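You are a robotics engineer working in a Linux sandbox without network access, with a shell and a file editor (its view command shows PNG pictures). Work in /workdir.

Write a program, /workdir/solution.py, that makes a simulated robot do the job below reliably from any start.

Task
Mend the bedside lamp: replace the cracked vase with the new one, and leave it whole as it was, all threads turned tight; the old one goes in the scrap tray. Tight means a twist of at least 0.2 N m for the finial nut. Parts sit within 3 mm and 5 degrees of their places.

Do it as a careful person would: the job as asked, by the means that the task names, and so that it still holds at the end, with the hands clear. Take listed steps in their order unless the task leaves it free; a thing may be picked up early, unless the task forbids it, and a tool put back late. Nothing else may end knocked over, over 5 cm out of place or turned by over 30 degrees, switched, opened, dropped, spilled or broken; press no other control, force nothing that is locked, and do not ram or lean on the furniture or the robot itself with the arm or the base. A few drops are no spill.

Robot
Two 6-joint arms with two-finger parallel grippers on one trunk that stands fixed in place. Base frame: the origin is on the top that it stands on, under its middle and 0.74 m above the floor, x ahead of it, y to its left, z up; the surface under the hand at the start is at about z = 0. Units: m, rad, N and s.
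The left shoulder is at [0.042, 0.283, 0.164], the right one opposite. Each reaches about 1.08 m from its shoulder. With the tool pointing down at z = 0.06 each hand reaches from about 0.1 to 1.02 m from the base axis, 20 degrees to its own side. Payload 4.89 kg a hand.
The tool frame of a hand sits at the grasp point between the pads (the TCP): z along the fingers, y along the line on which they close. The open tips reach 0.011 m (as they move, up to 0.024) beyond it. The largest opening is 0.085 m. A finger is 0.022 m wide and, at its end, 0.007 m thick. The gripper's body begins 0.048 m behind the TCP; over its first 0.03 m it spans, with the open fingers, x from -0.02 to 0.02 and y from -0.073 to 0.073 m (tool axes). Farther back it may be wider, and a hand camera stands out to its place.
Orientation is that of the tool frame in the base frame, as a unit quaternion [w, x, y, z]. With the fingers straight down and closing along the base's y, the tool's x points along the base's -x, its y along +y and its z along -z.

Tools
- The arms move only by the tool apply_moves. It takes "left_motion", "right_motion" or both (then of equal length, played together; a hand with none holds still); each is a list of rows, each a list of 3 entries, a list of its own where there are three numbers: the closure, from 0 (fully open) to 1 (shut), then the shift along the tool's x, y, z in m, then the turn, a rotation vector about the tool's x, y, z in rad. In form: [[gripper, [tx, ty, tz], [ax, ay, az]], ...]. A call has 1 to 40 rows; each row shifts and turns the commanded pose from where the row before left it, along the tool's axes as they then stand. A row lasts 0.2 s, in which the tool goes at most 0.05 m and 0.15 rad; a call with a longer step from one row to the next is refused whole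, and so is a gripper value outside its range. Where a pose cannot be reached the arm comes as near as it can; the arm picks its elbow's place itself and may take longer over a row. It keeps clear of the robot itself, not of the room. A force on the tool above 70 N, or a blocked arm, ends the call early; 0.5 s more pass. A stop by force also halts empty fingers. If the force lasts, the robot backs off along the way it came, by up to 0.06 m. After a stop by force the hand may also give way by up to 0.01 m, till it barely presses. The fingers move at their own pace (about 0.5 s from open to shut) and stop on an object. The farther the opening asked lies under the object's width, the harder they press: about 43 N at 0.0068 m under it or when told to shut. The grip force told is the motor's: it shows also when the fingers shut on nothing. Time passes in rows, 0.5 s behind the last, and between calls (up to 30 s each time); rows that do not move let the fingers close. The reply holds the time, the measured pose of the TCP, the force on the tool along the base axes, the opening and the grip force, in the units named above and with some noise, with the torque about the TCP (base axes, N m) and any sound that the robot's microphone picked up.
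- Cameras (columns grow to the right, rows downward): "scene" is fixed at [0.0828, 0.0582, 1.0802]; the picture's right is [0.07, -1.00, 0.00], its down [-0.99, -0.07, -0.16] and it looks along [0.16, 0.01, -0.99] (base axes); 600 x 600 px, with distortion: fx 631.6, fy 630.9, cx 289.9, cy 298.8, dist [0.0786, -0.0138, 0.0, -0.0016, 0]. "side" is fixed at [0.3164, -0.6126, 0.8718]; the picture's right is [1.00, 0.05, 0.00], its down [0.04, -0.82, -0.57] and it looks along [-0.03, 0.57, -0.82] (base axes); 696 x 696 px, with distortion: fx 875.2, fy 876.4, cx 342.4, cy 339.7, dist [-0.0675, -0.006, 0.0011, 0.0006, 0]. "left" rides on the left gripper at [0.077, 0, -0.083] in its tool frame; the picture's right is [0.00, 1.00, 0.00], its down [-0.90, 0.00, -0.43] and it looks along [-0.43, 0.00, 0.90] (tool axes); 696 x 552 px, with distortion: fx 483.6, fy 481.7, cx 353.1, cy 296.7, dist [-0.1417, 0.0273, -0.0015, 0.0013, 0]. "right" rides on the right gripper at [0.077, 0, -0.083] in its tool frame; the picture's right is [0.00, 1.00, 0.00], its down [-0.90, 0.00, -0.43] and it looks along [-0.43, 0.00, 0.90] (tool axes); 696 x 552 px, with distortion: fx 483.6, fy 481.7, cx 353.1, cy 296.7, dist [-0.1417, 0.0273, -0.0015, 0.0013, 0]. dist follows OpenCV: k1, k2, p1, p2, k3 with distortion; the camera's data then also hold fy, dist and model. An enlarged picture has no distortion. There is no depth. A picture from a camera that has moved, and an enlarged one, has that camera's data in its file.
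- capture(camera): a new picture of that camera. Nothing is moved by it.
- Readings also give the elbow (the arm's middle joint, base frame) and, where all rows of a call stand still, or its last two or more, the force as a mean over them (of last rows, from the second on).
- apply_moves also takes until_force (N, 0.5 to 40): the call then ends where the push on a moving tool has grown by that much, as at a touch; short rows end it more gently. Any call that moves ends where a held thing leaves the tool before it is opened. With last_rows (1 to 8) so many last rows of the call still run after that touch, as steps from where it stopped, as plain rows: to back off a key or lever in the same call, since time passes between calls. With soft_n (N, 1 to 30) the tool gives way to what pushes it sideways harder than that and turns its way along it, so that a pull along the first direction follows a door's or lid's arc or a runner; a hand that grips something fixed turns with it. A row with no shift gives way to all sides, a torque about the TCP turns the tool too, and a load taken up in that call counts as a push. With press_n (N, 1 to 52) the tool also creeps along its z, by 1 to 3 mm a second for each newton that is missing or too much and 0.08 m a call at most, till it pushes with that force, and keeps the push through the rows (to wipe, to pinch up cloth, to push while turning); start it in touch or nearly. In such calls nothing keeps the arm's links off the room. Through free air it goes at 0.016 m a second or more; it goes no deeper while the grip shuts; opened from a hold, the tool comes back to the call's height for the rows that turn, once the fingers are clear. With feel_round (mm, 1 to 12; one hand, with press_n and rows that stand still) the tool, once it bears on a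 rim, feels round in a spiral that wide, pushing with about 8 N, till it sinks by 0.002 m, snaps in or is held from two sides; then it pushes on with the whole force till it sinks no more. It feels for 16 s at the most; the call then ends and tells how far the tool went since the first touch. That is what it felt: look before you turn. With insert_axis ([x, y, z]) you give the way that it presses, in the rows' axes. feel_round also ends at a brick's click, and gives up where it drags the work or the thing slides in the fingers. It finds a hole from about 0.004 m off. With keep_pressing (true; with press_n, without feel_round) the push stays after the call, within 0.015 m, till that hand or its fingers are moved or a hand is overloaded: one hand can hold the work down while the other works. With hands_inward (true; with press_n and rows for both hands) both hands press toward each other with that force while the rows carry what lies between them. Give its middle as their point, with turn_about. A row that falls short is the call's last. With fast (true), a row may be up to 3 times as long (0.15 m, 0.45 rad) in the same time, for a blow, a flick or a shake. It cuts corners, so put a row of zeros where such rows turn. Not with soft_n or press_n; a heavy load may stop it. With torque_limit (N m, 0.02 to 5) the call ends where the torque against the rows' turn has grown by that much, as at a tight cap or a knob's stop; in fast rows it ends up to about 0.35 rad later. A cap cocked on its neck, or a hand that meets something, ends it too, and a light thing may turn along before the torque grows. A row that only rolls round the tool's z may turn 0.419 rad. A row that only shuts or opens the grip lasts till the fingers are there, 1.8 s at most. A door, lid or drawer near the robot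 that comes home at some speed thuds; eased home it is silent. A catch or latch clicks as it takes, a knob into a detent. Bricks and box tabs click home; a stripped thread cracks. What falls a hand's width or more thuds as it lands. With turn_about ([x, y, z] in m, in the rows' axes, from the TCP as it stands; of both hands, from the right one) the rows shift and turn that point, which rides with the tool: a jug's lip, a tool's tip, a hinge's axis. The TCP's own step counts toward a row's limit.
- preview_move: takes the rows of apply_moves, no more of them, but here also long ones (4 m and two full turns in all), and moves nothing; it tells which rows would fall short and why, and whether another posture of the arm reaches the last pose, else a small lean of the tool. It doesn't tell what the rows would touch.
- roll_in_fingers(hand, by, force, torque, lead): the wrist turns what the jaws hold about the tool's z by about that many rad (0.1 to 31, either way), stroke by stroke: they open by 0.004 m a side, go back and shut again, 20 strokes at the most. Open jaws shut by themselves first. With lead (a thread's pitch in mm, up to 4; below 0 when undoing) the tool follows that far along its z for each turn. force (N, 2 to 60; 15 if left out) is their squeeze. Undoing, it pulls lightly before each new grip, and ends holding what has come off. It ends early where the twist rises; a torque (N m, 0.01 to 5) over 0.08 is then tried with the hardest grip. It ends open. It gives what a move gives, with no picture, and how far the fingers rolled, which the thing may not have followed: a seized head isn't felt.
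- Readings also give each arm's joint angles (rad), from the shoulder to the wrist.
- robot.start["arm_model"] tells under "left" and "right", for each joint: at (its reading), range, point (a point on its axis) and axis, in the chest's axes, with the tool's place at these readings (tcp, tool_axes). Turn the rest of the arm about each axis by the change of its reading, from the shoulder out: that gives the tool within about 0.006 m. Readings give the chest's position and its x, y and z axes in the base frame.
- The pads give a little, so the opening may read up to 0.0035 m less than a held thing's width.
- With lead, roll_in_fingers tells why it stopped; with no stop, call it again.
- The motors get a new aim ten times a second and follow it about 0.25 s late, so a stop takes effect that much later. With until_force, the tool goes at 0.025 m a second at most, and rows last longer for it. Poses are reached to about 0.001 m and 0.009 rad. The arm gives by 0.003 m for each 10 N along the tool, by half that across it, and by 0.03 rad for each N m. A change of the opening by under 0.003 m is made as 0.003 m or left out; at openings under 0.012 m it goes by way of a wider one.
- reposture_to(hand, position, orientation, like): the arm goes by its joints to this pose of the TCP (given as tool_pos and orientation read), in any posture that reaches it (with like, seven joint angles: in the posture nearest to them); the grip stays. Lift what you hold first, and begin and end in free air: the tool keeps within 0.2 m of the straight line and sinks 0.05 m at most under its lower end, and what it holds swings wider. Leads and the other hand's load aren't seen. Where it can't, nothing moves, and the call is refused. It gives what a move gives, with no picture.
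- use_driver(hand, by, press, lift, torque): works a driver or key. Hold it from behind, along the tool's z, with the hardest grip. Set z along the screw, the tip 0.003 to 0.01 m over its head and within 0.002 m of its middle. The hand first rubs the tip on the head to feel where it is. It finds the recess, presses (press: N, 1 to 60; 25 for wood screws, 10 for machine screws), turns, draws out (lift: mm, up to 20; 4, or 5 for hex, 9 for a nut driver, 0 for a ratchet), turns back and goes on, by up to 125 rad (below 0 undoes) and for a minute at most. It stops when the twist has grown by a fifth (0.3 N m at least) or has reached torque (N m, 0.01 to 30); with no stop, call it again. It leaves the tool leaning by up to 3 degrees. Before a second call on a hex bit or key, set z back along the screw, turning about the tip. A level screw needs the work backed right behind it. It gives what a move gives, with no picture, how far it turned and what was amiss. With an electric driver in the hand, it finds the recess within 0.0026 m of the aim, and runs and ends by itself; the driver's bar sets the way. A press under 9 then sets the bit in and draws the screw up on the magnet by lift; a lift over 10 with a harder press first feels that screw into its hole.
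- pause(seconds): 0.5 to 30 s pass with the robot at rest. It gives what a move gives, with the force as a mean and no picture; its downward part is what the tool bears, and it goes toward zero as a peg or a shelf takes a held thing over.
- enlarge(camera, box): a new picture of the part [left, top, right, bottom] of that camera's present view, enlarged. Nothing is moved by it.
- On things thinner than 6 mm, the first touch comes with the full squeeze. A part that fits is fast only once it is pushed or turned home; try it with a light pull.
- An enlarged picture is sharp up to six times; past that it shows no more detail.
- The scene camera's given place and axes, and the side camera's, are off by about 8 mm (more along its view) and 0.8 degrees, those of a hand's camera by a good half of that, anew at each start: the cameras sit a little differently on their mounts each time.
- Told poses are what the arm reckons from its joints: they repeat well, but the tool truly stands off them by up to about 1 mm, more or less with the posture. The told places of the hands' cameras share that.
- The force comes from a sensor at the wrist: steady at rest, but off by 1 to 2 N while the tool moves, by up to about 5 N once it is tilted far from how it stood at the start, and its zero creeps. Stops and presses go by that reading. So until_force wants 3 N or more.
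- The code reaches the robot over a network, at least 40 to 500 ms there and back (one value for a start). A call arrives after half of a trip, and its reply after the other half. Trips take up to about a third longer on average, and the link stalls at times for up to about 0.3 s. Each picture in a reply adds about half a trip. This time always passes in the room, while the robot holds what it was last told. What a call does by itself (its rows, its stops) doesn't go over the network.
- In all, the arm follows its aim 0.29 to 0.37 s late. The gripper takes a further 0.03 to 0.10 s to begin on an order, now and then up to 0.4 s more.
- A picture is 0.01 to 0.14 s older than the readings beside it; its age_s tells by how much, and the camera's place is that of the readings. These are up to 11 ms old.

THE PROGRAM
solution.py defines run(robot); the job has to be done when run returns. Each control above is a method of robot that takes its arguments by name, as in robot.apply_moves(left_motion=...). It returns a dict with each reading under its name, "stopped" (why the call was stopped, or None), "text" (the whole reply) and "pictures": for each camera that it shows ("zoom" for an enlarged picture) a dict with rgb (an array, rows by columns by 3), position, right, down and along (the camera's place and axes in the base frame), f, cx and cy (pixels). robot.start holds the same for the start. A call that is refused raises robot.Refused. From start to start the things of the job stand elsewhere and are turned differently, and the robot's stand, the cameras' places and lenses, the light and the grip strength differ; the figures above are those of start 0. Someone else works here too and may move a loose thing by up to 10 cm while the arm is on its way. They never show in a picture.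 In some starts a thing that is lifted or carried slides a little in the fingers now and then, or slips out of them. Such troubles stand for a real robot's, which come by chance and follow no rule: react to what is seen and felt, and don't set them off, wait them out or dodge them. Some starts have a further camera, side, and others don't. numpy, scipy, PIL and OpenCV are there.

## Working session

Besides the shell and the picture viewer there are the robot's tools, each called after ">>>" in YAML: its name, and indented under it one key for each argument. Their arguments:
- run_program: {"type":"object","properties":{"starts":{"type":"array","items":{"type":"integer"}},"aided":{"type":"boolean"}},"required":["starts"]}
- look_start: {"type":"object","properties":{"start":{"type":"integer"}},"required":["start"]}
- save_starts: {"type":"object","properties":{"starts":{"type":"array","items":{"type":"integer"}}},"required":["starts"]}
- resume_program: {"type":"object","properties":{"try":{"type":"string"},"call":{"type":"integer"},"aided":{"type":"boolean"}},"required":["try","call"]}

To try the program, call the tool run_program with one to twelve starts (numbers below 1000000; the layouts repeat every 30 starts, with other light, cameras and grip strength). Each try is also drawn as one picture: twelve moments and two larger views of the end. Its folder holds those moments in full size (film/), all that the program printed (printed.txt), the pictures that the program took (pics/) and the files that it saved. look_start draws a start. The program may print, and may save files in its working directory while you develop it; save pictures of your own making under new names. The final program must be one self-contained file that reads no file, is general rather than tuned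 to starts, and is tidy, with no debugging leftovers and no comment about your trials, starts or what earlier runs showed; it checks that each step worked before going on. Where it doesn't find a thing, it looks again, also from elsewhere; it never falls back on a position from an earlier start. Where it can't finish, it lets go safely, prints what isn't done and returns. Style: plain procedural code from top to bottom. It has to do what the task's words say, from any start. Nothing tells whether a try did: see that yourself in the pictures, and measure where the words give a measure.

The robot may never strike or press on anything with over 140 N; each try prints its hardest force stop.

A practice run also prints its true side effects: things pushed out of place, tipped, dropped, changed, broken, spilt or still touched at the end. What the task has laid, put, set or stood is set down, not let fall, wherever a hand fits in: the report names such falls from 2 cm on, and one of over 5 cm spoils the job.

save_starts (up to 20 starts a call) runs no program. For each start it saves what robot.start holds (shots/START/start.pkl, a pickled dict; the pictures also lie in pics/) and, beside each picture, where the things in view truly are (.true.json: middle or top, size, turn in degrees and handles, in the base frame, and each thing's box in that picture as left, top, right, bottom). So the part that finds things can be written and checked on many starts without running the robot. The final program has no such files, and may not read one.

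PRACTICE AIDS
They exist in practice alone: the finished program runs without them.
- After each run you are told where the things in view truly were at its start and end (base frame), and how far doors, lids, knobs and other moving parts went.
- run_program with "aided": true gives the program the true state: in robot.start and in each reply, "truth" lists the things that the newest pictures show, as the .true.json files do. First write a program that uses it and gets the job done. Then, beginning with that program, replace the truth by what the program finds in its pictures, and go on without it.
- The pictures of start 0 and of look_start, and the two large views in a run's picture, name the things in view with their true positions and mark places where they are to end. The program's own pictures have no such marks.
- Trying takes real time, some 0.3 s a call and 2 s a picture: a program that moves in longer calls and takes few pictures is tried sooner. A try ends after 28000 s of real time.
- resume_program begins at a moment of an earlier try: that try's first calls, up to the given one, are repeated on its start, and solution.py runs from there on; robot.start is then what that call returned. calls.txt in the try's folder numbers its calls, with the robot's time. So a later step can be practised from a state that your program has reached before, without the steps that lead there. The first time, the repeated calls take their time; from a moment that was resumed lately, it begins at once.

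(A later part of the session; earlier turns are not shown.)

```bash
cd /workdir && cat src/plan.py
```

```text
# ---------------------------------------------------------------- room for the arm

def shoulder(hand):
    return np.add(now.robot.start["arm_model"][hand]["point"][0], now.robot.start["chest position"])


def bearing(hand, wrist):
    """The direction of the arm's upright plane, which lies beside the wrist."""
    x, y, _ = np.moveaxis(wrist - shoulder(hand), -1, 0)
    return np.arctan2(y, x) - SIDE[hand] * np.arcsin(0.134 / np.maximum(np.hypot(x, y), 0.135))


def surface(pieces, pose):
    rings = [np.linspace(a, b, int(np.abs(a - b).max() / 0.008) + 2) for piece in pieces for a, b in zip(piece, piece[1:])]
    return np.vstack(placed(rings, pose))


def obstacles(without=()):
    points = [surface(SHAPES[name], pose) for name, pose in now.things.items() if name not in without]
    points += [surface([lathe((55, 0), (55, 30), (35, 40), (35, 700))], (np.zeros(3), np.eye(3)))]
    points += [surface([lathe((75, 0), (75, 240))], (shoulder(hand) * (1, 1, 0), np.eye(3))) for hand in SIDE]
    return cKDTree(np.vstack(points))


def arm_spheres(hand, poses, opening):
    """Spheres round the hand, wrist and forearm at each pose, and how much room the arm leaves itself there."""
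    position, axes = frame(poses)
    fingers = [(x, side * (opening / 2 + 0.004), z, 0.006) for side in (-1, 1) for x in (-0.006, 0.006) for z in (-0.015, 0.0, 0.012)]
    balls = np.vstack([fingers, HAND])
    own = position[:, None] + balls[:, :3] @ axes.transpose(0, 2, 1)
    wrist = position - 0.242 * axes[..., 2]
    plane = bearing(hand, wrist)
    beside = SIDE[hand] * np.cross(UP, heading(plane))
    knuckle = wrist - 0.1 * SIDE[hand] * unit(np.cross(axes[..., 2], beside))
    span = knuckle - 0.134 * beside - shoulder(hand)
    length = np.linalg.norm(span, axis=1, keepdims=True)
    along = (0.425 ** 2 - 0.392 ** 2 + length ** 2) / (2 * length)
    elbow = shoulder(hand) + (along * span + np.sqrt(np.maximum(0.425 ** 2 - along ** 2, 0)) * SIDE[hand] * np.cross(span, beside)) / length
    links = [np.linspace(shoulder(hand) + span, elbow, 8, axis=1)[:, :6], np.linspace(knuckle - 0.15 * beside, knuckle, 3, axis=1), wrist[:, None]]
    centres, radii = np.concatenate([own, *links], axis=1), np.r_[balls[:, 3], [0.05] * 6, [0.062] * 4]
    upper_arm = np.linspace(shoulder(hand), elbow, 9, axis=1) + 0.137 * beside[:, None]
    near = np.r_[:len(balls), -2, -1]
    fold = (np.linalg.norm(centres[:, near, None] - upper_arm[:, None], axis=3) - radii[near, None] - 0.075).min((1, 2))
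    usable = (length[:, 0] < 0.8) & (np.abs(poses[:, 3] - plane) < 2.92)
    return centres, radii, np.where(usable, fold, -1.0)


def clearances(hand, poses, cloud, opening, loaded=False):
    """The least distance at each pose from the arm, and what it holds, to the table, the wall and the things."""
    centres, radii, fold = arm_spheres(hand, poses, opening)
    if loaded:
        load = np.vstack(placed([piece[:, ::4] for piece in SHAPES[now.held]], now.hold))
        position, axes = frame(poses)
        centres = np.concatenate([centres, position[:, None] + load @ axes.transpose(0, 2, 1)], axis=1)
        radii = np.r_[radii, np.full(len(load), 0.008)]
    gaps = [centres[..., 2] + 0.012 * (radii < 0.007), now.wall - centres[..., 0], cloud.query(centres, distance_upper_bound=0.1)[0]]
    return np.minimum((np.min(gaps, axis=0) - radii).min(1), np.where(fold > 0, 1.0, fold))


def waypoints(hand, ends):
    """The two ends of a move, and poses between them at several heights, nearer to the shoulder and farther from it."""
    return np.array([*ends] + [shifted(at_height(pose, height), away * unit((pose[:3] - shoulder(hand)) * (1, 1, 0)))
                               for pose in np.linspace(*ends, 5) for away in (0.0, 0.1, -0.1, 0.22)
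                               for height in (*ends[:, 2], 0.13, 0.2, 0.28, 0.36, 0.44)])


def too_near(hand, poses, cloud, ends):
    """Which poses leave too little room. Close to the ends of a move, little more is asked than those leave."""
    room = clearances(hand, np.vstack([ends, poses]), cloud, now.reading[hand + "_grip_width"], bool(now.held))
    needed = room[:2] - 0.003 + 0.08 * np.linalg.norm(poses[:, None, :3] - ends[:, :3], axis=2)
    return room[2:] < np.minimum(needed.min(1), 0.025)


def route(hand, goal, then=()):
    """The shortest clear path to the goal, from which the arm can also go on through the further poses, or None."""
    ends, cloud = np.array([where(hand), goal]), obstacles([now.held])
    nodes = waypoints(hand, ends)
    nodes = nodes[~too_near(hand, nodes, cloud, ends)]
    lengths = np.linalg.norm((nodes[:, None] - nodes) * (1, 1, 1, 0.06, 0.15), axis=2) + 0.02
    checked, previews = np.zeros(lengths.shape, bool), 0
    for _ in range(300):
        onward, chain = dijkstra(lengths, indices=1, return_predecessors=True)[1], [0]
        if onward[0] < 0 or previews == 4:
            break
        while chain[-1] != 1:
            chain.append(onward[chain[-1]])
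        for a, b in zip(chain, chain[1:]):
            if not checked[a, b] and too_near(hand, in_steps(nodes[[a, b]], 0.015, 0.08), cloud, ends).any():
                lengths[b, a] = 0
                break
            checked[a, b] = True
        else:
            if reachable(hand, [*nodes[chain[1:]], *then]):
                return list(nodes[chain[1:]])
            previews += 1
            tried = in_steps(nodes[chain], 0.015, 0.08)
            lengths[1, 0] = lengths[2 + np.flatnonzero(cKDTree(tried[:, :3]).query(nodes[2:, :3])[0] < 0.05 * previews)] = 0
    return None


def follow(hand, path):
    return move(hand, path, 0.025 if now.held else 0.04)


def travel(hand, goal, then=()):
    path = route(hand, goal, then)
    return path is not None and follow(hand, path)


def grip_hold(grip):
    """The pose in the tool's axes of an upright part in this grip."""
    tilt, height, x, z, _ = grip
    axes = attitude(np.float64(0), np.float64(tilt)).T
    return np.array([x, 0, z]) - height * axes[:, 2], axes


def righting_tilt(axes):
    """The hand's tilt at which a part with these axes in the tool's stands upright."""
    return np.arctan2(-axes[0, 2], -axes[2, 2])


def holding_pose(hold, point, azimuth):
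    """The hand's pose that stands a part held in this way upright on the point."""
    tilt = righting_tilt(hold[1])
    return np.r_[point - attitude(np.float64(azimuth), tilt) @ hold[0], azimuth, tilt]


def resting_hold():
    """The held part's foothold in the tool's axes once it is as upright as the hand can lean it, and whether it will
    stand then. A tall part that would topple is laid level instead."""
    tilts = np.linspace(*TILTS, 400)
    leans = np.arccos(np.clip(attitude(0 * tilts, tilts)[:, 2] @ now.hold[1][:, 2], -1, 1))
    stands = leans.min() < 0.45 or now.held in ("cap", "shade")
    axes = attitude(np.float64(0), tilts[np.argmin(np.abs(leans - (0 if stands else np.pi / 2)) + 0.02 * np.abs(tilts))])
    points = np.vstack(placed(SHAPES[now.held], chained((np.zeros(3), axes), now.hold)))
    return (np.r_[(points.max(0) + points.min(0))[:2] / 2, points[:, 2].min()] @ axes, axes.T), stands


def ranked(hand, poses, opening, rise, without):
    """Those of the poses that leave room to come in along the fingers, to shut them and to go up, the best first."""
    cloud, choices = obstacles(without), []
    for pose in poses:
        path = in_steps([backed(pose, STANDOFF + 0.02), pose, shifted(pose, rise * UP)], 0.02, 1)
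        room = clearances(hand, path, cloud, opening).min()
        if room > 0.003 and clearances(hand, pose[None], cloud, opening - 0.023)[0] > 0:
            natural = bearing(hand, pose[:3]) + 0.3 * SIDE[hand]
            fold = arm_spheres(hand, path, opening)[2].min()
            choices.append((abs(pose[3] - natural) + 0.5 * abs(pose[4]) - 60 * min(room, 0.025) - 15 * min(fold, 0.09), pose))
    return [pose for _, pose in sorted(choices, key=lambda choice: choice[0])]


def stances(hand, hold, point, opening, rise, without, azimuths=None):
    if azimuths is None:
        azimuths = bearing(hand, point) + np.arange(-2.6, 2.7, 0.2)
    return ranked(hand, [holding_pose(hold, point, azimuth) for azimuth in azimuths], opening, rise, without)


def shortfall(name, axes):
    """How far from upright a part with these axes in the tool's stays, however the hand leans to set it down.

    The shade is to be taken as nearly along its axis as may be."""
    tilt = righting_tilt(axes)
    return np.hypot(tilt if name == "shade" else tilt - np.clip(tilt, *TILTS), 2 * axes[1, 2])


def loose_stances(hand, name, thing, opening, limit=np.inf, offsets=((0, 0.012),)):
    """Poses with the fingers across a part, however it lies; those from which the hand can right it come first.

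    The offsets tell how far to take it off its middle, along the tool's x and toward the fingertips."""
    origin, axes = thing
    point = origin + max(GRIPS[name][1], SHAPES[name][-1][-1, 0, 2] - 0.045) * axes[:, 2]
    plane, floor, poses = bearing(hand, point), max(np.vstack(placed(SHAPES[name], thing))[:, 2].min(), 0), []
    any_way = name == "finial" or abs(axes[2, 2]) > 0.95
    azimuths = np.arctan2(axes[1, 2], axes[0, 2]) + np.arange(0, 12, 1 if any_way else 6) * np.pi / 6
    for azimuth in plane + wrap(azimuths - plane):
        for tilt in np.array([-1.1, -0.9, -0.6, -0.3, 0.0, 0.25, 0.45, 0.7]):
            tool = attitude(azimuth, tilt)
            lowest = floor + 0.0025 + 0.0225 * np.cos(tilt) + 0.011 * abs(np.sin(tilt))
            for x, z in offsets if shortfall(name, tool.T @ axes) < (1.35 if name == "shade" else limit) else []:
                pose = np.r_[point - tool @ (x, 0, z), azimuth, tilt]
                poses.append(at_height(pose, max(pose[2], lowest)))
    poses = ranked(hand, poses, opening, LIFT, [name])
    return sorted(poses, key=lambda pose: round(shortfall(name, frame(pose)[1].T @ axes) / 0.3))


def ways_to_take(hand, name):
    """Yields openings and poses for a loose part: the usual ones, then snug and shallow ones for a part hemmed in."""
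    opening, radius = GRIPS[name][4], SHAPES[name][0][..., 0].max()
    yield opening, loose_stances(hand, name, now.things[name], opening)
    opening = np.clip(2 * radius + 0.012, 0.042, opening)
    for depth in (0.012, 0.02 + radius / 4) if name != "shade" else ():
        offsets = [(x, depth) for x in (0, radius / 2, -radius / 2)]
        yield opening, loose_stances(hand, name, now.things[name], opening, offsets=offsets)


def lamp_parts():
    return ["foot", *now.stack]


def seat(name):
    return now.things["foot"][0] + SEAT[name] * UP


def keep_lanes():
    """Notes the room that the hand will need at the rod, the tray and the new vase, so that nothing is put there."""
    grip, lanes = GRIPS["new vase"], []
    for point, without in ((seat("old vase"), []), (now.things["tray"][0], ["tray"]), (now.things["new vase"][0], ["new vase"])):
        for pose in stances("right", grip_hold(grip), point, grip[4], 0.2, lamp_parts() + without)[:1]:
            centres, radii, _ = arm_spheres("right", np.linspace(backed(pose, STANDOFF), pose, 4), grip[4])
            lanes.append(np.c_[centres.reshape(-1, 3), np.tile(radii, 4)])
    now.lanes = np.vstack(lanes)


def free_places(name, for_long):
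    """Places on the bare table for a part, the best first, all with room round them. For a long stay they are out of
    the lanes and near the lamp; for a short one, where the right arm moves most freely."""
    points = np.vstack(placed(SHAPES[name], (np.zeros(3), np.eye(3))))
    radius, height = points[:, 0].max(), points[:, 2].max()
    places = cells(0)[::5, ::5].reshape(-1, 3)
    bare, inland = (CELL * cv2.distanceTransform(area, cv2.DIST_L2, 5)[::5, ::5].ravel() - radius
                    for area in (now.bare, now.table))
    gap = cKDTree(obstacles([name]).data[::3, :2]).query(places[:, :2], distance_upper_bound=0.3)[0] - radius
    reach = np.linalg.norm(places - shoulder("right") * (1, 1, 0), axis=1)
    cost = 1.5 * np.abs(reach - np.clip(reach, 0.42, 0.62)) - 3 * np.minimum(inland, 0.1)
    if for_long:
        lanes = now.lanes[now.lanes[:, 2] - now.lanes[:, 3] < height + 0.015]
        aside = (np.linalg.norm(places[:, None, :2] - lanes[:, :2], axis=2) - lanes[:, 3]).min(1, initial=1.0) - radius
        cost += np.linalg.norm(places - now.things["foot"][0], axis=1)
        cost -= 4 * np.minimum(gap, 0.08) + 20 * np.minimum(aside, 0.02)
    else:
        cost += 4 * np.maximum(0.2 - places[:, 0], 0) - 4 * np.minimum(gap, 0.15)
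    usable = (bare > 0.01) & (inland > 0.03) & (gap > 0.025) & (reach > 0.33)
    return places[usable][np.argsort(cost[usable])]
```

```bash
cd /workdir && head -c 29000 src/job.py
```

```text
# ---------------------------------------------------------------- looking for things

class Stuck(Exception):
    """The job cannot go on."""


class OutOfReach(Stuck):
    """Neither hand can see a loose part or get at it."""


def look_at(hand, point, distance, tilts, turn=0.0, subject=None):
    """Brings the hand's camera to about this distance from the point and takes a picture; None if it can't.

    With a subject, it prefers a side from which nothing else hides the point."""
    azimuths = bearing(hand, point) + 0.3 * SIDE[hand] + turn + np.array([0, 0.6, -0.6, 1.2, -1.2, 1.8, -1.8, 2.4, -2.4])
    poses = np.array([np.r_[point - attitude(azimuth, np.float64(tilt)) @ (EYE + (distance + further) * GAZE), azimuth, tilt]
                      for further in (0.0, 0.07, 0.15) for azimuth in azimuths for tilt in tilts])
    poses = poses[clearances(hand, poses, obstacles([now.held]), 0.085) > 0.025]
    if subject:
        lines = point - (frame(poses)[1] @ GAZE)[:, None] * np.arange(0.012, distance, 0.005)[:, None]
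        poses = poses[np.argsort(obstacles([subject]).query(lines)[0].min(1) < 0.007, kind="stable")]
    return look(hand) if any(travel(hand, pose) for pose in poses[:8]) else None


def views_round(hand, point, distance):
    views = [view for turn in (1.2, -1.2) for view in [look_at(hand, point, distance, (0.0, -0.3), turn)] if view]
    if not views:
        raise Stuck(f"the {hand} hand can't get a look at the lamp")
    return views


def overview(hand, poses):
    """Pictures from those of the poses that the hand gets to; the left hand takes their mirror images."""
    mirror = np.array([1, SIDE[hand], 1, SIDE[hand], 1])
    views = [look(hand) for pose in poses if travel(hand, pose * mirror)]
    chart_table(views)
    return views


def resting_path(hand):
    turns = np.array([0.3, 0.8, 1.3, 1.8] if hand == "left" else [0.2, -0.4])
    return [np.r_[shoulder(hand) + 0.52 * heading(turn) + 0.3 * UP, turn + 0.25 * SIDE[hand], 0] for turn in turns]


def rest(hand):
    """Swings an arm out of the other's way."""
    path = resting_path(hand)
    if not (travel(hand, path[0], path[1:]) and move(hand, path[1:])):
        raise Stuck(f"the {hand} arm can't get out of the way")


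def call_in_left():
    """Brings the left arm in place of the right one, and learns from the lamp how its camera sits."""
    rest("right")
    move("left", resting_path("left")[::-1])
    if not now.mount["left"].any():
        views = views_round("left", now.things["foot"][0], 0.36)
        fit(SHAPES["foot"], now.things["foot"], views, [0] * 6, (0.016, 0.012, 0.008, 0.005, 0.003, 0.002),
            pieces_of(now.stack), calibrate=True)


def calibrate_on_lamp(shade):
    """Looks at the lamp from all round, which tells its place and how the camera sits on the hand."""
    over = shade[0] * (1, 1, 0) + 0.275 * UP
    poses = [np.r_[over, bearing("right", over) + turn, 0] for turn in (2.3, 0.8, -0.8, -2.3)]
    views = overview("right", [np.r_[over - 0.04 * heading(np.float64(1.4)), 1.4, 0.68], *poses])
    lamp = placed(SHAPES["shade"][:1], (SEAT["shade"] * UP, np.eye(3))) + placed(SHAPES["finial"], (SEAT["finial"] * UP, np.eye(3)))
    pose, spread = (over * (1, 1, 0), np.eye(3)), [0.02, 0.02, 0, 0, 0, 0]
    if len(views) < 4:
        return False
    pose, _ = fit(lamp[:1], pose, views[1:], spread, (0.016, 0.012, 0.008, 0.006), calibrate=True)
    pose, match = fit(lamp, pose, views, spread, (0.004, 0.003, 0.002, 0.0015, 0.0015), calibrate=True)
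    now.stack = ["old vase", "cap", "diffuser", "shade", "finial"]
    set_lamp(pose[0])
    now.things["shade"] = with_spokes(now.things["shade"], views[-1])
    now.shade_axes = now.things["shade"][1]
    return match > 0.5


def set_lamp(place):
    now.things["foot"] = place, np.eye(3)
    for name in now.stack:
        now.things[name] = seat(name), now.things.get(name, (place, np.eye(3)))[1]


def find_lamp_again():
    name, place = "shade" if "shade" in now.stack else "foot", now.things["foot"][0]
    views = views_round("right", place + 0.1 * UP, 0.35)
    poses = {part: now.things.pop(part) for part in lamp_parts()}
    pose = recognise(name, views, [SEAT.get(name, 0.0)])
    now.things.update(poses)
    if pose and np.linalg.norm((pose[0] - place)[:2]) > 0.003:
        set_lamp(refit(name, pose, views, ())[0][0] * (1, 1, 0))


def survey():
    """Finds the lamp, the leaflet, the tray, the new vase and the bare table."""
    rest("left")
    views = []
    for poses in VANTAGES:
        views += overview("right", poses)
        if not now.stack:
            shade = recognise("shade", views, [SEAT["shade"]])
            if shade is None or not calibrate_on_lamp(shade):
                now.things, now.stack, now.mount["right"] = {}, [], np.zeros(6)
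                continue
        for name in ("leaflet", "tray", "new vase"):
            pose = now.things.get(name) or recognise(name, views)
            if pose:
                now.things[name] = pose
        if all(name in now.things for name in SHAPES):
            break
    missing = [name for name in ("shade", "tray", "new vase") if name not in now.things]
    if missing:
        raise Stuck(f"the {missing[0]} is nowhere to be seen")
    keep_lanes()


def on_rod(name, view, leeway=0.006):
    """The part's pose if the picture shows it on the rod, within the leeway of its seat; else None."""
    pose, match = fit(SHAPES[name], (seat(name), np.eye(3)), [view], [0.001, 0.001, 0.01, 0, 0, 0], (0.008, 0.006, 0.004, 0.002))
    shown = min(evidence(name, pose, [view]), match) > (0.45 if name in ("finial", "shade", "cap") else 0.18)
    return pose if shown and abs(pose[0][2] - SEAT[name]) < leeway else None


def note_on_rod(name, rise=0.0):
    now.stack.append(name)
    now.things[name] = seat(name) + rise * UP, now.shade_axes if name == "shade" else np.eye(3)


def seen_in_place(name, views, leeway=0.012):
    """Whether the last picture shows a thing on the table about where it is thought to be; if so, refines its pose."""
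    covers = covers_of(name, views[-1])
    pose, score = refit(name, now.things[name], views[-1:], covers)
    if score < 0.15 or np.linalg.norm(pose[0] - now.things[name][0]) > leeway:
        return False
    now.things[name] = refit(name, now.things[name] if views[1:] else pose, views, covers, (0.004, 0.003, 0.002, 0.0015))[0]
    return True


def inspect(hand, name):
    """Looks for a part from above its supposed place and from the side. Notes its pose and gives the first picture."""
    for _ in range(3):
        place, axes = centre(name), now.things[name][1]
        above = look_at(hand, place, 0.25, (-0.3, 0.0), 0.0, name)
        pose = above and recognise_loose(name, [above])
        if not pose:
            return None
        now.things[name] = pose
        if np.linalg.norm((centre(name) - place)[:2]) < 0.05:
            views = [view for view in (above, look_at(hand, centre(name), 0.22, (0.55, 0.35, 0.15), 0.4, name)) if view]
            pose = recognise_loose(name, views)
            if pose:
                pose = refit(name, pose, views, covers_of(name, above))[0]
                if name == "shade" and upright(pose):
                    pose = with_spokes((pose[0], rot(yaw_of(axes) * UP)), above)
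                now.things[name] = pose
                return above
    return None


def locate(hand, name):
    """Finds a loose part: where it was last, then round there, then anywhere. Gives its picture from above, or None."""
    place, above = centre(name), inspect(hand, name)
    for poses in ([], *VANTAGES):
        if above:
            break
        views = overview(hand, poses) if poses else [view for view in [look_at(hand, place, 0.45, (-0.3, 0.0), 0.9)] if view]
        pose = views and recognise_loose(name, views)
        if pose:
            now.things[name] = pose
            above = inspect(hand, name)
    return above


# ---------------------------------------------------------------- taking and setting down

def lower(hand, depth, stride, **options):
    """Lowers the tool; tells whether it met something."""
    move(hand, [shifted(where(hand), -depth * UP)], stride, **{"until_force": 3.5, **options})
    return bool(now.reading["stopped"])


def held_pose(hand):
    return chained(tool_frame(hand), now.hold)


def held_bottom(hand):
    return np.vstack(placed(SHAPES[now.held], held_pose(hand)))[:, 2].min()


def gripping(hand):
    return now.reading[hand + "_grip_width"] > 0.014 and "left the tool" not in str(now.reading["stopped"])


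def fit_in_hand(hand, view):
    """The held part's pose in the picture and its score: it may have slid down the pads and swung between them."""
    (origin, axes), (tcp, basis), fits = held_pose(hand), tool_frame(hand), []
    for slide, swing in [(0.0, 0.0)] + [(slide, swing) for slide in np.arange(0.007, 0.04, 0.007) for swing in (0.0, 0.2, -0.2)]:
        turn = rot(swing * basis[:, 1])
        pose, match = fit(SHAPES[now.held], (tcp + turn @ (origin - slide * UP - tcp), turn @ axes), [view],
                          [0.006, 0.001, 0.006, 0, 0.1, 0], (0.005, 0.004, 0.003, 0.002, 0.0015), basis=basis)
        fits.append((pose, match + evidence(now.held, pose, [view]) - 0.2 * (slide > 0)))
    return max(fits, key=lambda entry: entry[1])


def still_held(hand):
    """Feels and looks whether the part is still in the fingers, and notes where it has slid to."""
    if not gripping(hand):
        return False
    (origin, axes), (pose, score) = held_pose(hand), fit_in_hand(hand, look(hand))
    if score > 0.35 and (np.linalg.norm(pose[0] - origin) > 0.0045 or pose[1][:, 2] @ axes[:, 2] < np.cos(0.08)):
        now.hold, now.slid = relative(tool_frame(hand), pose), True
    return True


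def let_go(hand, opening):
    """Opens the fingers and draws them back."""
    now.things[now.held], now.held = held_pose(hand), None
    set_fingers(hand, opening)
    for pose in (backed(where(hand), STANDOFF), shifted(where(hand), STANDOFF * UP), backed(where(hand), 0.04)):
        if reachable(hand, [pose]):
            return move(hand, [pose])
    return False


def close_on(hand, name, pose):
    """Shuts the fingers on the part at this pose; tells whether they hold it."""
    set_fingers(hand, 0.0)
    offset, axes = relative(tool_frame(hand), pose)
    now.held, now.hold, now.slid = name, (offset * (1, 0, 1), axes), False
    return gripping(hand)


def approach(hand, poses, opening, rise):
    """Goes to stand off the first of the poses that the arm can work at, and gives that pose, or None."""
    for pose in poses[:10]:
        path = route(hand, backed(pose, STANDOFF), [pose, shifted(pose, rise * UP)])
        if path:
            now.grip[hand] = closure(opening)
            return pose if follow(hand, path) else None
    return None


def grasp_loose(hand, name, opening, poses, above):
    """Takes a loose part, looking again on the way in. Gives whether it is held, or None if there is no way to it."""
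    first, pose = now.things[name][0], approach(hand, poses, opening, LIFT)
    if pose is None:
        return None
    views = [above, look(hand)]
    if not seen_in_place(name, views):
        return False
    if (move(hand, [shifted(pose, now.things[name][0] - first)], 0.005, until_force=6)
            and seen_in_place(name, views + [look(hand)]) and settle(hand, shifted(pose, now.things[name][0] - first))):
        if close_on(hand, name, now.things[name]):
            return True
        let_go(hand, opening)
    else:
        move(hand, [backed(where(hand), STANDOFF)])
    return False


def gripping_stances(hand, name):
    """Poses for the usual grip on a part that stands on the table. The shade's spokes allow only some."""
    (point, axes), grip = now.things[name], GRIPS[name]
    azimuths = rotvec(axes)[2] + np.arange(-6, 7) * np.pi / 3 if name == "shade" else None
    return stances(hand, grip_hold(grip), point, grip[4], LIFT, [name], azimuths)


def near_rod(name, pose, margin):
    return np.linalg.norm((pose[0] - now.things["foot"][0])[:2]) < SHAPES[name][0][..., 0].max() + margin


def lift_clear(hand):
    """Lifts the held part straight up, off the rod or off the table; tells whether it is still held."""
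    height = ROD_TOP + 0.03 if near_rod(now.held, held_pose(hand), 0.03) else LIFT
    for _ in range(3):
        if height - held_bottom(hand) > 0.03:
            move(hand, [shifted(where(hand), 0.02 * UP)], 0.01)
        if gripping(hand) and height - held_bottom(hand) > 0.003:
            follow(hand, [shifted(where(hand), (height - held_bottom(hand)) * UP)])
        if not still_held(hand):
            return False
        if held_bottom(hand) > height - 0.01:
            break
    return True


def set_down(hand, azimuth, point):
    """Lowers the held part from above the point till it rests there and lets go; tells whether it stands."""
    name = now.held
    if not still_held(hand):
        return False
    hold, stands = resting_hold()
    move(hand, [holding_pose(hold, point + 0.015 * UP, azimuth)], 0.005, until_force=4)
    if not (lower(hand, 0.03, 0.002) and gripping(hand)) or held_bottom(hand) > point[2] + 0.016:
        return False
    let_go(hand, GRIPS[name][4])
    if stands:
        suppose_standing(name, point[2])
    return stands


def suppose_standing(name, height):
    now.things[name] = np.r_[centre(name)[:2], height], rot(yaw_of(now.things[name][1]) * UP)


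def set_aside(name, hand="right"):
    """Puts the held part on a free place from which the right hand can take it again; tells whether it stands there.

    If this grip can't right it, it is laid so that the next one can."""
    grip, (hold, stands), tried = GRIPS[name], resting_hold(), []
    azimuths = where(hand)[3] + np.arange(-3, 4) * np.pi / 3 if name == "shade" else None
    for point in free_places(name, stands)[:600]:
        if len(tried) > 16 or any(np.linalg.norm(point - other) < 0.05 for other in tried):
            continue
        if not stances("right", grip_hold(grip), point, grip[4], LIFT, [name], azimuths):
            continue
        poses = stances(hand, hold, point, grip[4], LIFT, [name], azimuths)
        if not stands:
            poses = [pose for pose in poses if loose_stances("right", name, chained(frame(pose), now.hold), grip[4], 0.3)]
        for pose in poses[:1] + poses[1:][-1:]:
            path = route(hand, shifted(pose, LIFT * UP), [pose, backed(pose, STANDOFF)])
            if path:
                return follow(hand, path) and set_down(hand, pose[3], point) and seen_in_place(name, [look(hand)], 0.02)
        tried += [point] * bool(poses)
    raise Stuck(f"there is no free place for the {name}")


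def restage(hand, name, above):
    """Puts a part on a free place. Gives whether it stands there, or None if this hand can't see it or get at it."""
    for opening, poses in ways_to_take(hand, name) if above else []:
        held = grasp_loose(hand, name, opening, poses, above)
        if held is not None:
            done = held and lift_clear(hand) and set_aside(name, hand)
            if now.held:
                give_up_hold(hand)
            return done
    return None


def clear_round(name):
    """Shifts a parked part that stands close to this one; tells whether there was one to shift."""
    for other in SEAT.keys() - {name, "old vase", *now.stack}:
        if cKDTree(np.vstack(pieces_of([other]))).query(centre(name))[0] < 0.085:
            if restage("right", other, locate("right", other)) is not None:
                return True
    return False


def retrieve(name, above):
    """Restages a fallen or awkwardly placed part, with the left hand if the right one can't; tells whether it stands."""
    done = restage("right", name, above)
    if done is None and above and clear_round(name):
        return False
    if done is None:
        call_in_left()
        done = restage("left", name, locate("left", name))
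        rest("left")
    if done is None:
        raise OutOfReach(f"the {name} is out of both hands' sight or reach")
    return done


def give_up_hold(hand):
    """After a slip or a failed step: whatever is in the fingers is lowered to a touch and let go. Near the rod, the
    part may have fallen back onto it."""
    name = now.held
    if gripping(hand):
        lower(hand, max(held_bottom(hand), 0) + 0.02, 0.004)
    let_go(hand, 0.085)
    suppose_standing(name, 0.0)
    if near_rod(name, now.things[name], 0.05):
        below, now.things[name] = now.things[name], (seat(name) + 0.03 * UP, np.eye(3))
        view = look_at(hand, centre(name), 0.25, (0.45, 0.2, 0.0), 0.4)
        pose = view and on_rod(name, view, 0.014 if name == "finial" else 0.008)
        if pose:
            note_on_rod(name, max(pose[0][2] - SEAT[name], 0))
        elif name != "shade":
            now.things[name] = below


def finial_in_ring():
    """Looks whether the finial has dropped in between the diffuser and the shade's rim, and if so notes its pose."""
    if "shade" not in now.stack or not near_rod("finial", now.things["finial"], 0.1):
        return False
    lamp, angles = now.things["foot"][0], np.radians(np.arange(0, 360, 2.0))
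    patches = lamp + 0.031 * heading(angles)[:, None] + lathe((4, 196), (9, 196))[:, ::4].reshape(-1, 3)
    view = look_at("right", lamp + 0.2 * UP, 0.2, (-0.4,))
    brass = likeness(colours(view, patches)[0], "brass").mean(1) if view else 0 * angles
    if brass.max() < 0.7:
        return False
    outward = np.angle(np.exp(1j * angles) @ (brass > brass.max() - 0.2))
    axes = rot(outward * UP) @ rot([0, 0.6, 0])
    now.things["finial"] = lamp + 0.032 * heading(outward) + 0.194 * UP - 0.015 * axes[:, 2], axes
    return True


def take_from_ring(name):
    """Pinches the wedged finial with the corners of the fingertips. It won't be straight enough in them for the rod."""
    lamp, outward = now.things["foot"][0], yaw_of(now.things[name][1])
    plane, corner, poses = bearing("right", lamp), lamp + 0.029 * heading(outward) + 0.216 * UP, []
    for azimuth, tilt in np.array([(outward, -0.7), (outward + np.pi, 0.7), (outward, -0.35), (outward + np.pi, 0.35)]):
        tcp = corner - attitude(azimuth, tilt) @ (0.011 * np.sign(tilt), 0, 0.023)
        poses.append(np.r_[tcp, plane + wrap(azimuth - plane), tilt])
    poses = sorted(ranked("right", poses, 0.034, LIFT, lamp_parts() + [name]), key=lambda pose: -abs(pose[4]))
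    pose = approach("right", poses, 0.034, LIFT)
    if pose is None:
        raise Stuck(f"the hand can't get at the {name}")
    ease_to("right", pose)
    lower("right", 0.031, 0.002)
    close_on("right", name, now.things[name])
    now.slid = True


def take_from_table(name):
    """Finds a loose part and takes it in the right hand, standing it up or shifting it first if need be."""
    for _ in range(8):
        above, held = locate("right", name), None
        if above and upright(now.things[name]) and now.things[name][0][2] < 0.03:
            held = grasp_loose("right", name, GRIPS[name][4], gripping_stances("right", name), above)
        if held:
            return
        if held is None:
            retrieve(name, above)
    raise Stuck(f"the {name} could not be picked up")


# ---------------------------------------------------------------- work at the rod

def spin(angle, grip, stride, lead=0.0):
    """Rows that roll the tool about its z and follow a thread's lead, in whole tenths of a millimetre."""
    angles = np.linspace(0, angle, int(abs(angle) / stride) + 2)
    advances = np.diff(np.round(lead * angles / (2 * np.pi), 4))
    return [[grip, [0.0, 0.0, advance], [0.0, 0.0, turn]] for advance, turn in zip(advances.tolist(), np.diff(angles).tolist())]


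def wrist_roll():
    return now.reading["right_joint angles"][-1]


def regrip(roll, height):
    """Lets the finial go, rolls the wrist to this reading and takes hold again with the tool at this height."""
    loose = closure(0.038)
    play("right", [[loose, STILL, STILL]] + spin(roll - wrist_roll(), loose, 0.4))
    play("right", [[loose, [0.0, 0.0, float(where("right")[2] - height)], STILL], [loose, STILL, STILL], [1.0, STILL, STILL]])


def stroke(roll, stride, **options):
    """Turns the held finial till the wrist reads this roll. Gives how far the thread has carried it up."""
    first = wrist_roll()
    play("right", spin(roll - first, 1.0, stride, PITCH), **options)
    return PITCH * (first - wrist_roll()) / (2 * np.pi)


def pull():
    return now.free_force - now.reading["right_force"][2]


def on_thread():
    """Pulls lightly on the finial and eases off again; tells whether it holds."""
    height = where("right")[2]
    for _ in range(5):
        play("right", [[1.0, [0.0, 0.0, -0.0018], STILL]])
        if pull() > 3.5:
            play("right", [[1.0, [0.0, 0.0, pull() * GIVE], STILL]])
            return True
        if where("right")[2] > height + 0.0025:
            break
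    return False


def unscrew():
    height = where("right")[2]
    for _ in range(14):
        height += stroke(-STROKE / 2, 0.4)
        if not on_thread():
            if move("right", [shifted(where("right"), 0.012 * UP)], 0.001, until_force=5) or not gripping("right"):
                return
        regrip(STROKE / 2, height)
    raise Stuck("the finial does not come off")


def check_lamp(view, covers):
    """Follows the lamp's foot if it has shifted."""
    old = now.things["foot"]
    pose, match = fit(SHAPES["foot"], old, [view], [0.01, 0.01, 0, 0, 0, 0], (0.008, 0.005, 0.003, 0.002, 0.0015), covers)
    if match > 0.7 and np.linalg.norm(pose[0] - old[0]) > 0.0017:
        set_lamp(pose[0])


def rod_stances(name, hold, turn):
    """The hand's poses at the part's seat. The shade keeps its turn; the finial leaves the wrist a whole stroke."""
    azimuths = None
    if name == "finial":
        azimuths = [bearing("right", seat(name)) + turn * STROKE / 2]
    elif name == "shade":
        azimuths = rotvec(now.shade_axes)[2] + (np.arange(-6, 7) * np.pi / 3 if turn < 0 else
                                                np.arange(-3, 4) * 2 * np.pi / 3 - rotvec(attitude(np.float64(0), np.float64(0)) @ hold[1])[2])
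    return stances("right", hold, seat(name), GRIPS[name][4], ROD_TOP + 0.03 - SEAT[name], lamp_parts() + [name], azimuths)


def take_from_rod(name):
    grip = GRIPS[name]
    for _ in range(3):
        first = seat(name)
        pose = approach("right", rod_stances(name, grip_hold(grip), -1), grip[4], ROD_TOP + 0.03 - SEAT[name])
        if pose is None:
            raise Stuck(f"the hand can't get at the {name}")
        view = look("right")
        if grip[0]:
            check_lamp(view, pieces_of(now.stack))
        if not on_rod(name, view, 0.012):
            find_lamp_again()
            continue
        if not ease_to("right", shifted(pose, seat(name) - first)):
            move("right", [backed(where("right"), STANDOFF)])
            find_lamp_again()
            continue
        now.free_force = now.reading["right_force"][2]
        if close_on("right", name, now.things[name]):
            now.stack.remove(name)
            if name == "finial":
                unscrew()
            return
        let_go("right", grip[4])
        set_lamp(now.things["foot"][0])
    now.stack.remove(name)
    if not locate("right", name) or now.things[name][0][2] > 0.09:
        raise Stuck(f"the {name} could not be taken off the rod")


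def over_rod(name):
    """Carries the held part over the rod's top. Gives the hand's azimuth there, or None."""
    for pose in rod_stances(name, now.hold, 1)[:10]:
        path = route("right", shifted(pose, (ROD_TOP + 0.03 - SEAT[name]) * UP), [pose, backed(pose, STANDOFF)])
        if path:
            if not (follow("right", path) and still_held("right")) or now.slid:
                return None
            if GRIPS[name][0]:
                check_lamp(look("right"), pieces_of(now.stack) + placed(SHAPES[name], held_pose("right")))
            return pose[3]
    raise Stuck(f"the {name} can't be brought over the rod")


def likeliest_shift(misses):
    """Where the hole most likely fits over the rod, given where its mouth has come to rest so far, from the rod's top.

    The nearer a miss was, the deeper the hole's chamfer let it sink."""
    shifts = np.stack(np.meshgrid(*[np.linspace(-0.008, 0.008, 65)] * 2), -1)
    odds = (1 + (shifts ** 2).sum(2) / 0.002 ** 2) ** -2
    if misses:
        gaps = np.linalg.norm(shifts[:, :, None] - np.array(misses)[:, :2], axis=3)
        levels = np.array(misses)[:, 2] + np.maximum(CHAMFER - gaps, 0)
        misfits = (levels - levels.mean(2, keepdims=True)) / 0.001
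        odds *= np.prod(np.minimum(0.2 + gaps / 0.0012, 1) / (1 + misfits ** 2) ** 3, axis=2)
        odds /= 1 + (levels.mean(2) / 0.0015) ** 2
    return np.r_[shifts.reshape(-1, 2)[np.argmax(cv2.GaussianBlur(odds / odds.max(), (0, 0), 2))], 0]


def touches(name):
    """Carries the held part over the rod and lowers it onto the top, time after time. Yields how deep it got."""
    azimuth, misses = over_rod(name), []
    origin = now.things["foot"][0] + (ROD_TOP - HOLE_HEIGHT.get(name, 0)) * UP
    while azimuth is not None and len(misses) < 24:
        pose = holding_pose(now.hold, origin + likeliest_shift(misses) + 0.006 * UP, azimuth)
        if not misses:
            move("right", [at_height(pose, where("right")[2])])
        ease_to("right", pose)
        now.free_force = now.reading["right_force"][2]
        lower("right", 0.014, 0.0015)
        misses.append(held_pose("right")[0] - origin)
        yield -misses[-1][2]
        move("right", [at_height(where("right"), pose[2])], 0.003, until_force=6)
        if not still_held("right") or now.slid:
            return


def thread(name):
    """Puts the held part over the rod and slides it down to its seat; tells whether it is there."""
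    if not any(depth > 0.005 for depth in touches(name)):
        return False
    for _ in range(6):
        if not gripping("right"):
            return False
        met = lower("right", held_pose("right")[0][2] - SEAT[name] + 0.006, 0.004, until_force=5, soft_n=2)
        if met and held_pose("right")[0][2] < SEAT[name] + 0.006:
            let_go("right", GRIPS[name][4])
            note_on_rod(name)
            return bool(on_rod(name, look("right")))
        if not still_held("right"):
            return False
    return False


def screw_on(name):
    """Starts the held finial on its thread and turns it tight; tells whether it is."""
    for _ in touches(name):
        stroke(STROKE / 2, 0.3, press_n=5)
        height = where("right")[2]
        if on_thread():
            break
    else:
        return False
    for _ in range(12):
        regrip(-STROKE / 2, height)
        height += stroke(STROKE / 2, 0.2, torque_limit=TIGHT)
        tight = bool(now.reading["stopped"]) and tighten(height)
        if tight:
            break
    let_go("right", GRIPS[name][4])
    note_on_rod(name)
    return tight and bool(on_rod(name, look("right")))


def tighten(height):
    """Turns slowly, with fresh grips. Tells whether the finial then stands still under well over the twist asked for."""
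    for _ in range(4):
        regrip(min(wrist_roll(), STROKE / 2 - 1.0), height)
        first = wrist_roll()
        stroke(first + 0.6, 0.02, torque_limit=1.75 * TIGHT)
        if "torque" not in str(now.reading["stopped"]):
            break
        if wrist_roll() - first < 0.05:
            return True
    return False


def scrap(name):
    """Stands the held part in the tray; tells whether it is there."""
    for _ in range(4):
        point = now.things["tray"][0] + 0.004 * UP
        for pose in stances("right", now.hold, point, 0.085, 0.1, [name])[:10]:
            watch = backed(shifted(pose, 0.04 * UP), 0.1)
            path = route("right", watch, [shifted(pose, 0.06 * UP), pose, backed(pose, STANDOFF)])
            if path:
                break
        else:
            raise Stuck("the hand can't get to the tray")
        if not (follow("right", path) and still_held("right")):
            return False
        now.things[name] = held_pose("right")
        if not seen_in_place("tray", [look("right")], 0.015):
            tray = recognise("tray", overview("right", VANTAGES[0]))
            now.things["tray"] = tray or now.things["tray"]
            continue
        if not (move("right", [shifted(pose, 0.06 * UP)]) and set_down("right", pose[3], point)):
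            return False
        return evidence(name, now.things[name], [look("right")]) > 0.15
    raise Stuck("the tray is nowhere to be seen")


# ---------------------------------------------------------------- the job

def bring(name, deliver):
    """Takes a part from wherever it is and delivers it. After a slip or a miss, it is found and taken anew."""
    for _ in range(8):
        if name in now.stack:
            take_from_rod(name)
        elif name == "finial" and finial_in_ring():
            take_from_ring
```

```bash
cd /workdir && tail -c +29001 src/job.py; cat src/debug.py; cat mk.sh lg.sh ed.py off.py
```

```text
(name)
        elif deliver is not set_aside:
            take_from_table(name)
        elif retrieve(name, locate("right", name)):
            return
        if now.held and lift_clear("right") and deliver(name):
            return
        if now.held and gripping("right") and lift_clear("right"):
            set_aside(name)
        if now.held:
            give_up_hold("right")
    raise Stuck(f"the {name} did not get to its place")


def work_through(steps):
    """Does the steps and strikes them off. A part that has fallen out of reach may be reached once more is cleared."""
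    while steps:
        name, deliver = steps[0]
        try:
            bring(name, deliver)
        except OutOfReach:
            if deliver is not set_aside and not (deliver is scrap and lies_on(name, "tray")):
                raise
            if "shade" in now.stack:
                steps.insert(steps.index(("shade", thread)), steps[0])
        steps.pop(0)


def run(robot):
    now.robot, now.reading = robot, robot.start
    now.grip, now.mount, now.green = dict.fromkeys(SIDE, 0.0), {hand: np.zeros(6) for hand in SIDE}, {}
    now.things, now.stack, now.held, now.slid = {}, [], None, False
    now.bare, now.table = np.zeros((2, *cells(0).shape[:2]), np.uint8)
    now.wall = cells(0)[..., 0].max()
    steps = [("finial", set_aside), ("shade", set_aside), ("diffuser", set_aside), ("cap", set_aside), ("old vase", scrap),
             ("new vase", thread), ("cap", thread), ("diffuser", thread), ("shade", thread), ("finial", screw_on)]
    try:
        survey()
        work_through(steps)
        print("The lamp is mended and the cracked vase is in the scrap tray.")
    except (Stuck, robot.Refused) as trouble:
        print(f"Stopped: {trouble}. Not done:", ", ".join(f"{step.__name__.replace('_', ' ')} the {name}" for name, step in steps))
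        for hand in SIDE:
            if now.held and now.grip[hand] == 1.0:
                give_up_hold(hand)
    travel("right", at_height(where("right"), 0.38))


# ================= development only
import pickle,functools,time as _time,traceback
_TN={'finial':'finial nut','shade':'pleated bedside shade','diffuser':'opal diffuser','cap':'brass vase cap','old vase':'cracked vase','new vase':'new vase','foot':'weighted lamp foot','tray':'old scrap','leaflet':'leaflet'}
_HT={'finial':.030,'shade':.096,'diffuser':.070,'cap':.014,'old vase':.085,'new vase':.085,'foot':.219,'leaflet':.265}
_T={}; _D=SimpleNamespace(depth=0,n=0,f=None,ev=[])
def _log(s): _D.f.write('%6.1f %s%s\n'%(now.reading['time'],' '*_D.depth,s)); _D.f.flush()
def _fmt(a):
    if isinstance(a,SimpleNamespace): return 'view%d'%getattr(a,'n',0)
    if isinstance(a,np.ndarray): return str(np.round(a,4).tolist()) if a.size<7 else ('ax%s'%np.round(a[:,2],2).tolist() if a.shape==(3,3) else '..')
    if isinstance(a,(list,tuple)): return '('+','.join(map(_fmt,a[:3]))+(',..%d'%len(a) if len(a)>3 else '')+')'
    if isinstance(a,float): return '%.3f'%a
    return getattr(a,'__name__',str(a))
def _upd(r):
    for t in r.get('truth') or []:
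        for k,v in _TN.items():
            if t['name']==v:
                old=_T.get(k); _T[k]=t; c='top' if k=='tray' else 'centre'
                if old and k!=now.held and np.linalg.norm(np.array(old[c])-t[c])>0.004: _log('!! MOVED %s %s -> %s tilt %s'%(k,old[c],t[c],t.get('tilt'))); _D.ev+=['moved:%s@%d'%(k,now.reading['time'])]*(sum(e.startswith('moved:'+k) for e in _D.ev)<2)
def _err(n,pose):
    if n not in _T or n=='tray': return ''
    return ' err %s tilt %s'%(np.round((pose[0]+pose[1][:,2]*_HT[n]/2-_T[n]['centre'])*1000,1).tolist(),_T[n].get('tilt'))
def _wrap(name):
    g=globals(); f=g[name]
    @functools.wraps(f)
    def w(*a,**k):
        big=name in('bring','survey','locate','take_from_rod','take_from_table','set_aside','thread','screw_on','scrap','take_from_ring','restage','call_in_left','find_lamp_again','give_up_hold','unscrew','tighten','calibrate_on_lamp')
        if big: _log('> %s %s'%(name,' '.join(map(_fmt,a))))
        if name in('take_from_ring','restage','give_up_hold','call_in_left','find_lamp_again','clear_round'): _D.ev.append('%s:%s@%d'%(name,now.held or a[1:2],now.reading['time']))
        _D.depth+=big; hold=getattr(now,'hold',None)
        try: r=f(*a,**k)
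        finally: _D.depth-=big
        x=''
        if name in('seen_in_place',) and a[0] in now.things: x=_err(a[0],now.things[a[0]])
        if name in('locate','inspect'): x=_err(a[1],now.things[a[1]])
        if name=='still_held' and now.held:
            x=_err(now.held,held_pose(a[0]))
            if now.hold is not hold: x+=' SLID %s'%np.round((now.hold[0]-hold[0])*1000,1); _D.ev.append('slid:%s@%d'%(now.held,now.reading['time']))
        if name=='calibrate_on_lamp': x=' mount %s lamp %s'%(np.round(now.mount['right']*1000,1),now.things.get('foot',[0])[0])
        if name=='route': _log('route %s -> %s'%(_fmt(a[1]),r and [round(float(p[2]),2) for p in r]))
        elif name=='reachable':
            if not r: _log('UNREACHABLE %s'%_fmt(a[1][-1]))
        elif not big or r not in(None,True) or x: _log('%s %s -> %s%s'%(name,' '.join(_fmt(v) for v in a[:2] if not big),_fmt(r),x))
        if name=='tighten': _D.ev.append('T%s'%r)
        if name in('thread','screw_on','scrap','set_aside','seen_in_place','on_rod') and not r: _D.ev.append('%s-no:%s@%d'%(name,a[0],now.reading['time']))
        if name=='likeliest_shift' and a[0]: _D.ev[:]=[e for e in _D.ev if e!='peck%d:%s'%(len(a[0])-1,now.held[:3])]+['peck%d:%s'%(len(a[0]),now.held[:3])]
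        return r
    g[name]=w
for _n in 'bring survey locate take_from_rod take_from_table set_aside thread screw_on scrap take_from_ring restage call_in_left find_lamp_again inspect give_up_hold unscrew tighten calibrate_on_lamp recognise seen_in_place on_rod still_held route reachable lower on_thread likeliest_shift clear_round approach'.split(): _wrap(_n)
_refit=refit; _evidence=evidence
def refit(name,pose,views,covers,*a,**k):
    r=_refit(name,pose,views,covers,*a,**k)
    if not a: _log('  refit %s score %.2f moved %.1f'%(name,r[1],np.linalg.norm(r[0][0]-pose[0])*1000))
    return r
_on_rod=on_rod
def on_rod(name,view,*a):
    found,m=fit(SHAPES[name],(seat(name),np.eye(3)),[view],[0.001,0.001,0.01,0,0,0],(0.008,0.006,0.004,0.002)); _log('  rod %s ev %.2f match %.2f dz %.1f'%(name,evidence(name,found,[view]),m,(found[0][2]-SEAT[name])*1000))
    return _on_rod(name,view,*a)
class _Robot:
    def __init__(s,r): s.r=r; s.start=r.start; s.Refused=r.Refused
    def __getattr__(s,n):
        def call(**k):
            r=getattr(s.r,n)(**k); _D.calls+=1
            if n=='apply_moves':
                h='right' if 'right_motion' in k else 'left'; now.reading=r
                ex=[l[:130] for l in r['text'].split('\n') if not l.startswith(('left_','right_','chest','time','right joints','left joints','head pan')) and 'changed by as much' not in l]
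                _log('  #%d %s %s F%s T%s w%.4f %s'%(_D.calls,h[0],_fmt(where(h)),r[h+'_force'],r[h+'_wrist_torque'][2],r[h+'_grip_width'],('STOP[%s] '%r['stopped'][:70] if r['stopped'] else '')+' '.join(l for l in ex if not l.startswith('stopped'))))
                if 'heard' in r['text']: _D.ev.append('heard:%s@%d'%(r['text'].split('heard:')[1].split('\n')[0].strip(),r['time']))
                if _D.state: pickle.dump({k:v for k,v in vars(now).items() if k not in('robot','reading','bare','table')},open('state%04d.pkl'%_D.calls,'wb'))
            _upd(r)
            if n=='capture':
                cam=k['camera']; _D.n+=1; p=dict(r['pictures'][cam]); p['rgb']=cv2.imencode('.png',p['rgb'][:,:,::-1])[1]
                pickle.dump((p,dict({k:v for k,v in now.reading.items() if k not in('pictures','text','truth')},state={k:v for k,v in vars(now).items() if k not in('robot','reading','bare','table')},call=_D.calls),dict(_T)),open('s%03d_%s_.pkl'%(_D.n,cam),'wb'))
            return r
        return call
_look=look
def look(hand):
    v=_look(hand); v.n=_D.n; _log('  view%d #%d'%(v.n,_D.calls)); return v
_run=run
def run(robot):
    _D.f=open('log.txt','w'); _D.calls=0; _D.state=False; _D.ev=[]; now.held=None; now.reading=robot.start; _upd(robot.start); t=_time.process_time()
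    try: _run(_Robot(robot))
    except Exception: print(traceback.format_exc()[-700:])
    if hasattr(now,'bare'): pickle.dump((now.bare,now.table),open('table.pkl','wb'))
    print('cpu %d'%(_time.process_time()-t),' '.join(_D.ev)[:400])
import builtins
def print(*a): builtins.print(*[str(x).split('. Not done')[0] for x in a[:1 if str(a[0]).startswith('Stopped') else 9]])
#!/bin/sh
cd /workdir/src && cat head.py shapes.py motion.py see.py plan.py job.py "$@" > ../solution.py && python3 -m pyflakes ../solution.py 2>/dev/null; python3 -c "import ast;ast.parse(open('../solution.py').read())"
#!/bin/sh
# lg.sh run from to [all]
if [ -n "$4" ]; then F="NOMATCH"; else F="route\|  #\| view[0-9]* #\|  refit"; fi
awk -v a=$2 -v b=$3 '$1>=a && $1<=b' runs/$1/log.txt | grep -v "$F" | cut -c1-${W:-150}
def sub(f,a,b,c=1):
    s=open(f).read(); assert s.count(a)>=1,(f,a); open(f,'w').write(s.replace(a,b) if c==0 else s.replace(a,b,c))
def fn(f,name,new):
    """replace a whole top-level function"""
    import re
    s=open(f).read(); m=re.search(r'^def %s\(.*?(?=^\S|\Z)'%name,s,re.S|re.M) 
    m=re.compile(r'^def %s\(.*?\n(?=\n\n\S|\Z)'%name,re.S|re.M).search(s); assert m,(f,name)
    open(f,'w').write(s[:m.start()]+(new.strip('\n')+'\n' if new else '')+s[m.end()+(0 if new else 2):])
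import pickle,glob,sys,cv2,numpy as np,time
from sm import load,sheet
from dev import draw as _d, HT, tbase
exec(''.join(open('src/%s.py'%n).read() for n in('head','shapes','motion','see','plan','job')))
def reachable(hand,path): return True
I=np.eye(3); np.set_printoptions(precision=3,suppress=True,linewidth=160)
def at(run,k):
    f=glob.glob('runs/%s/s%03d_*.pkl'%(run,k))[0]; p,r,T=load(f); vars(now).update(r['state']); now.reading=r
    now.robot=SimpleNamespace(start=pickle.load(open('shots/%d/start.pkl'%(int(run.split('start')[1])%30),'rb')))
    try: now.bare,now.table=pickle.load(open('runs/%s/table.pkl'%run,'rb'))
    except Exception: pass
    v=as_view(p,'left' if '_left_' in f else 'right'); v.rgb=p['rgb']; v.T=T; return v
def draw(v,items,z=1,crop=0):
    im=cv2.resize(v.rgb,None,fx=z,fy=z,interpolation=cv2.INTER_CUBIC)
    for n,pose in items:
        P,N=outline(v,placed(SHAPES[n],pose))
        for a,b in zip(*pixels(v,P)): cv2.circle(im,(int(((a+.5)*z-.5)*16),int(((b+.5)*z-.5)*16)),20,(255,0,0),-1,cv2.LINE_AA,4)
    if crop:
        u,w=pixels(v,P); x0,x1,y0,y1=[int(max(0,a*z)) for a in (u.min()-crop,u.max()+crop,w.min()-crop,w.max()+crop)]; im=im[y0:y1,x0:x1]
    return im
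```

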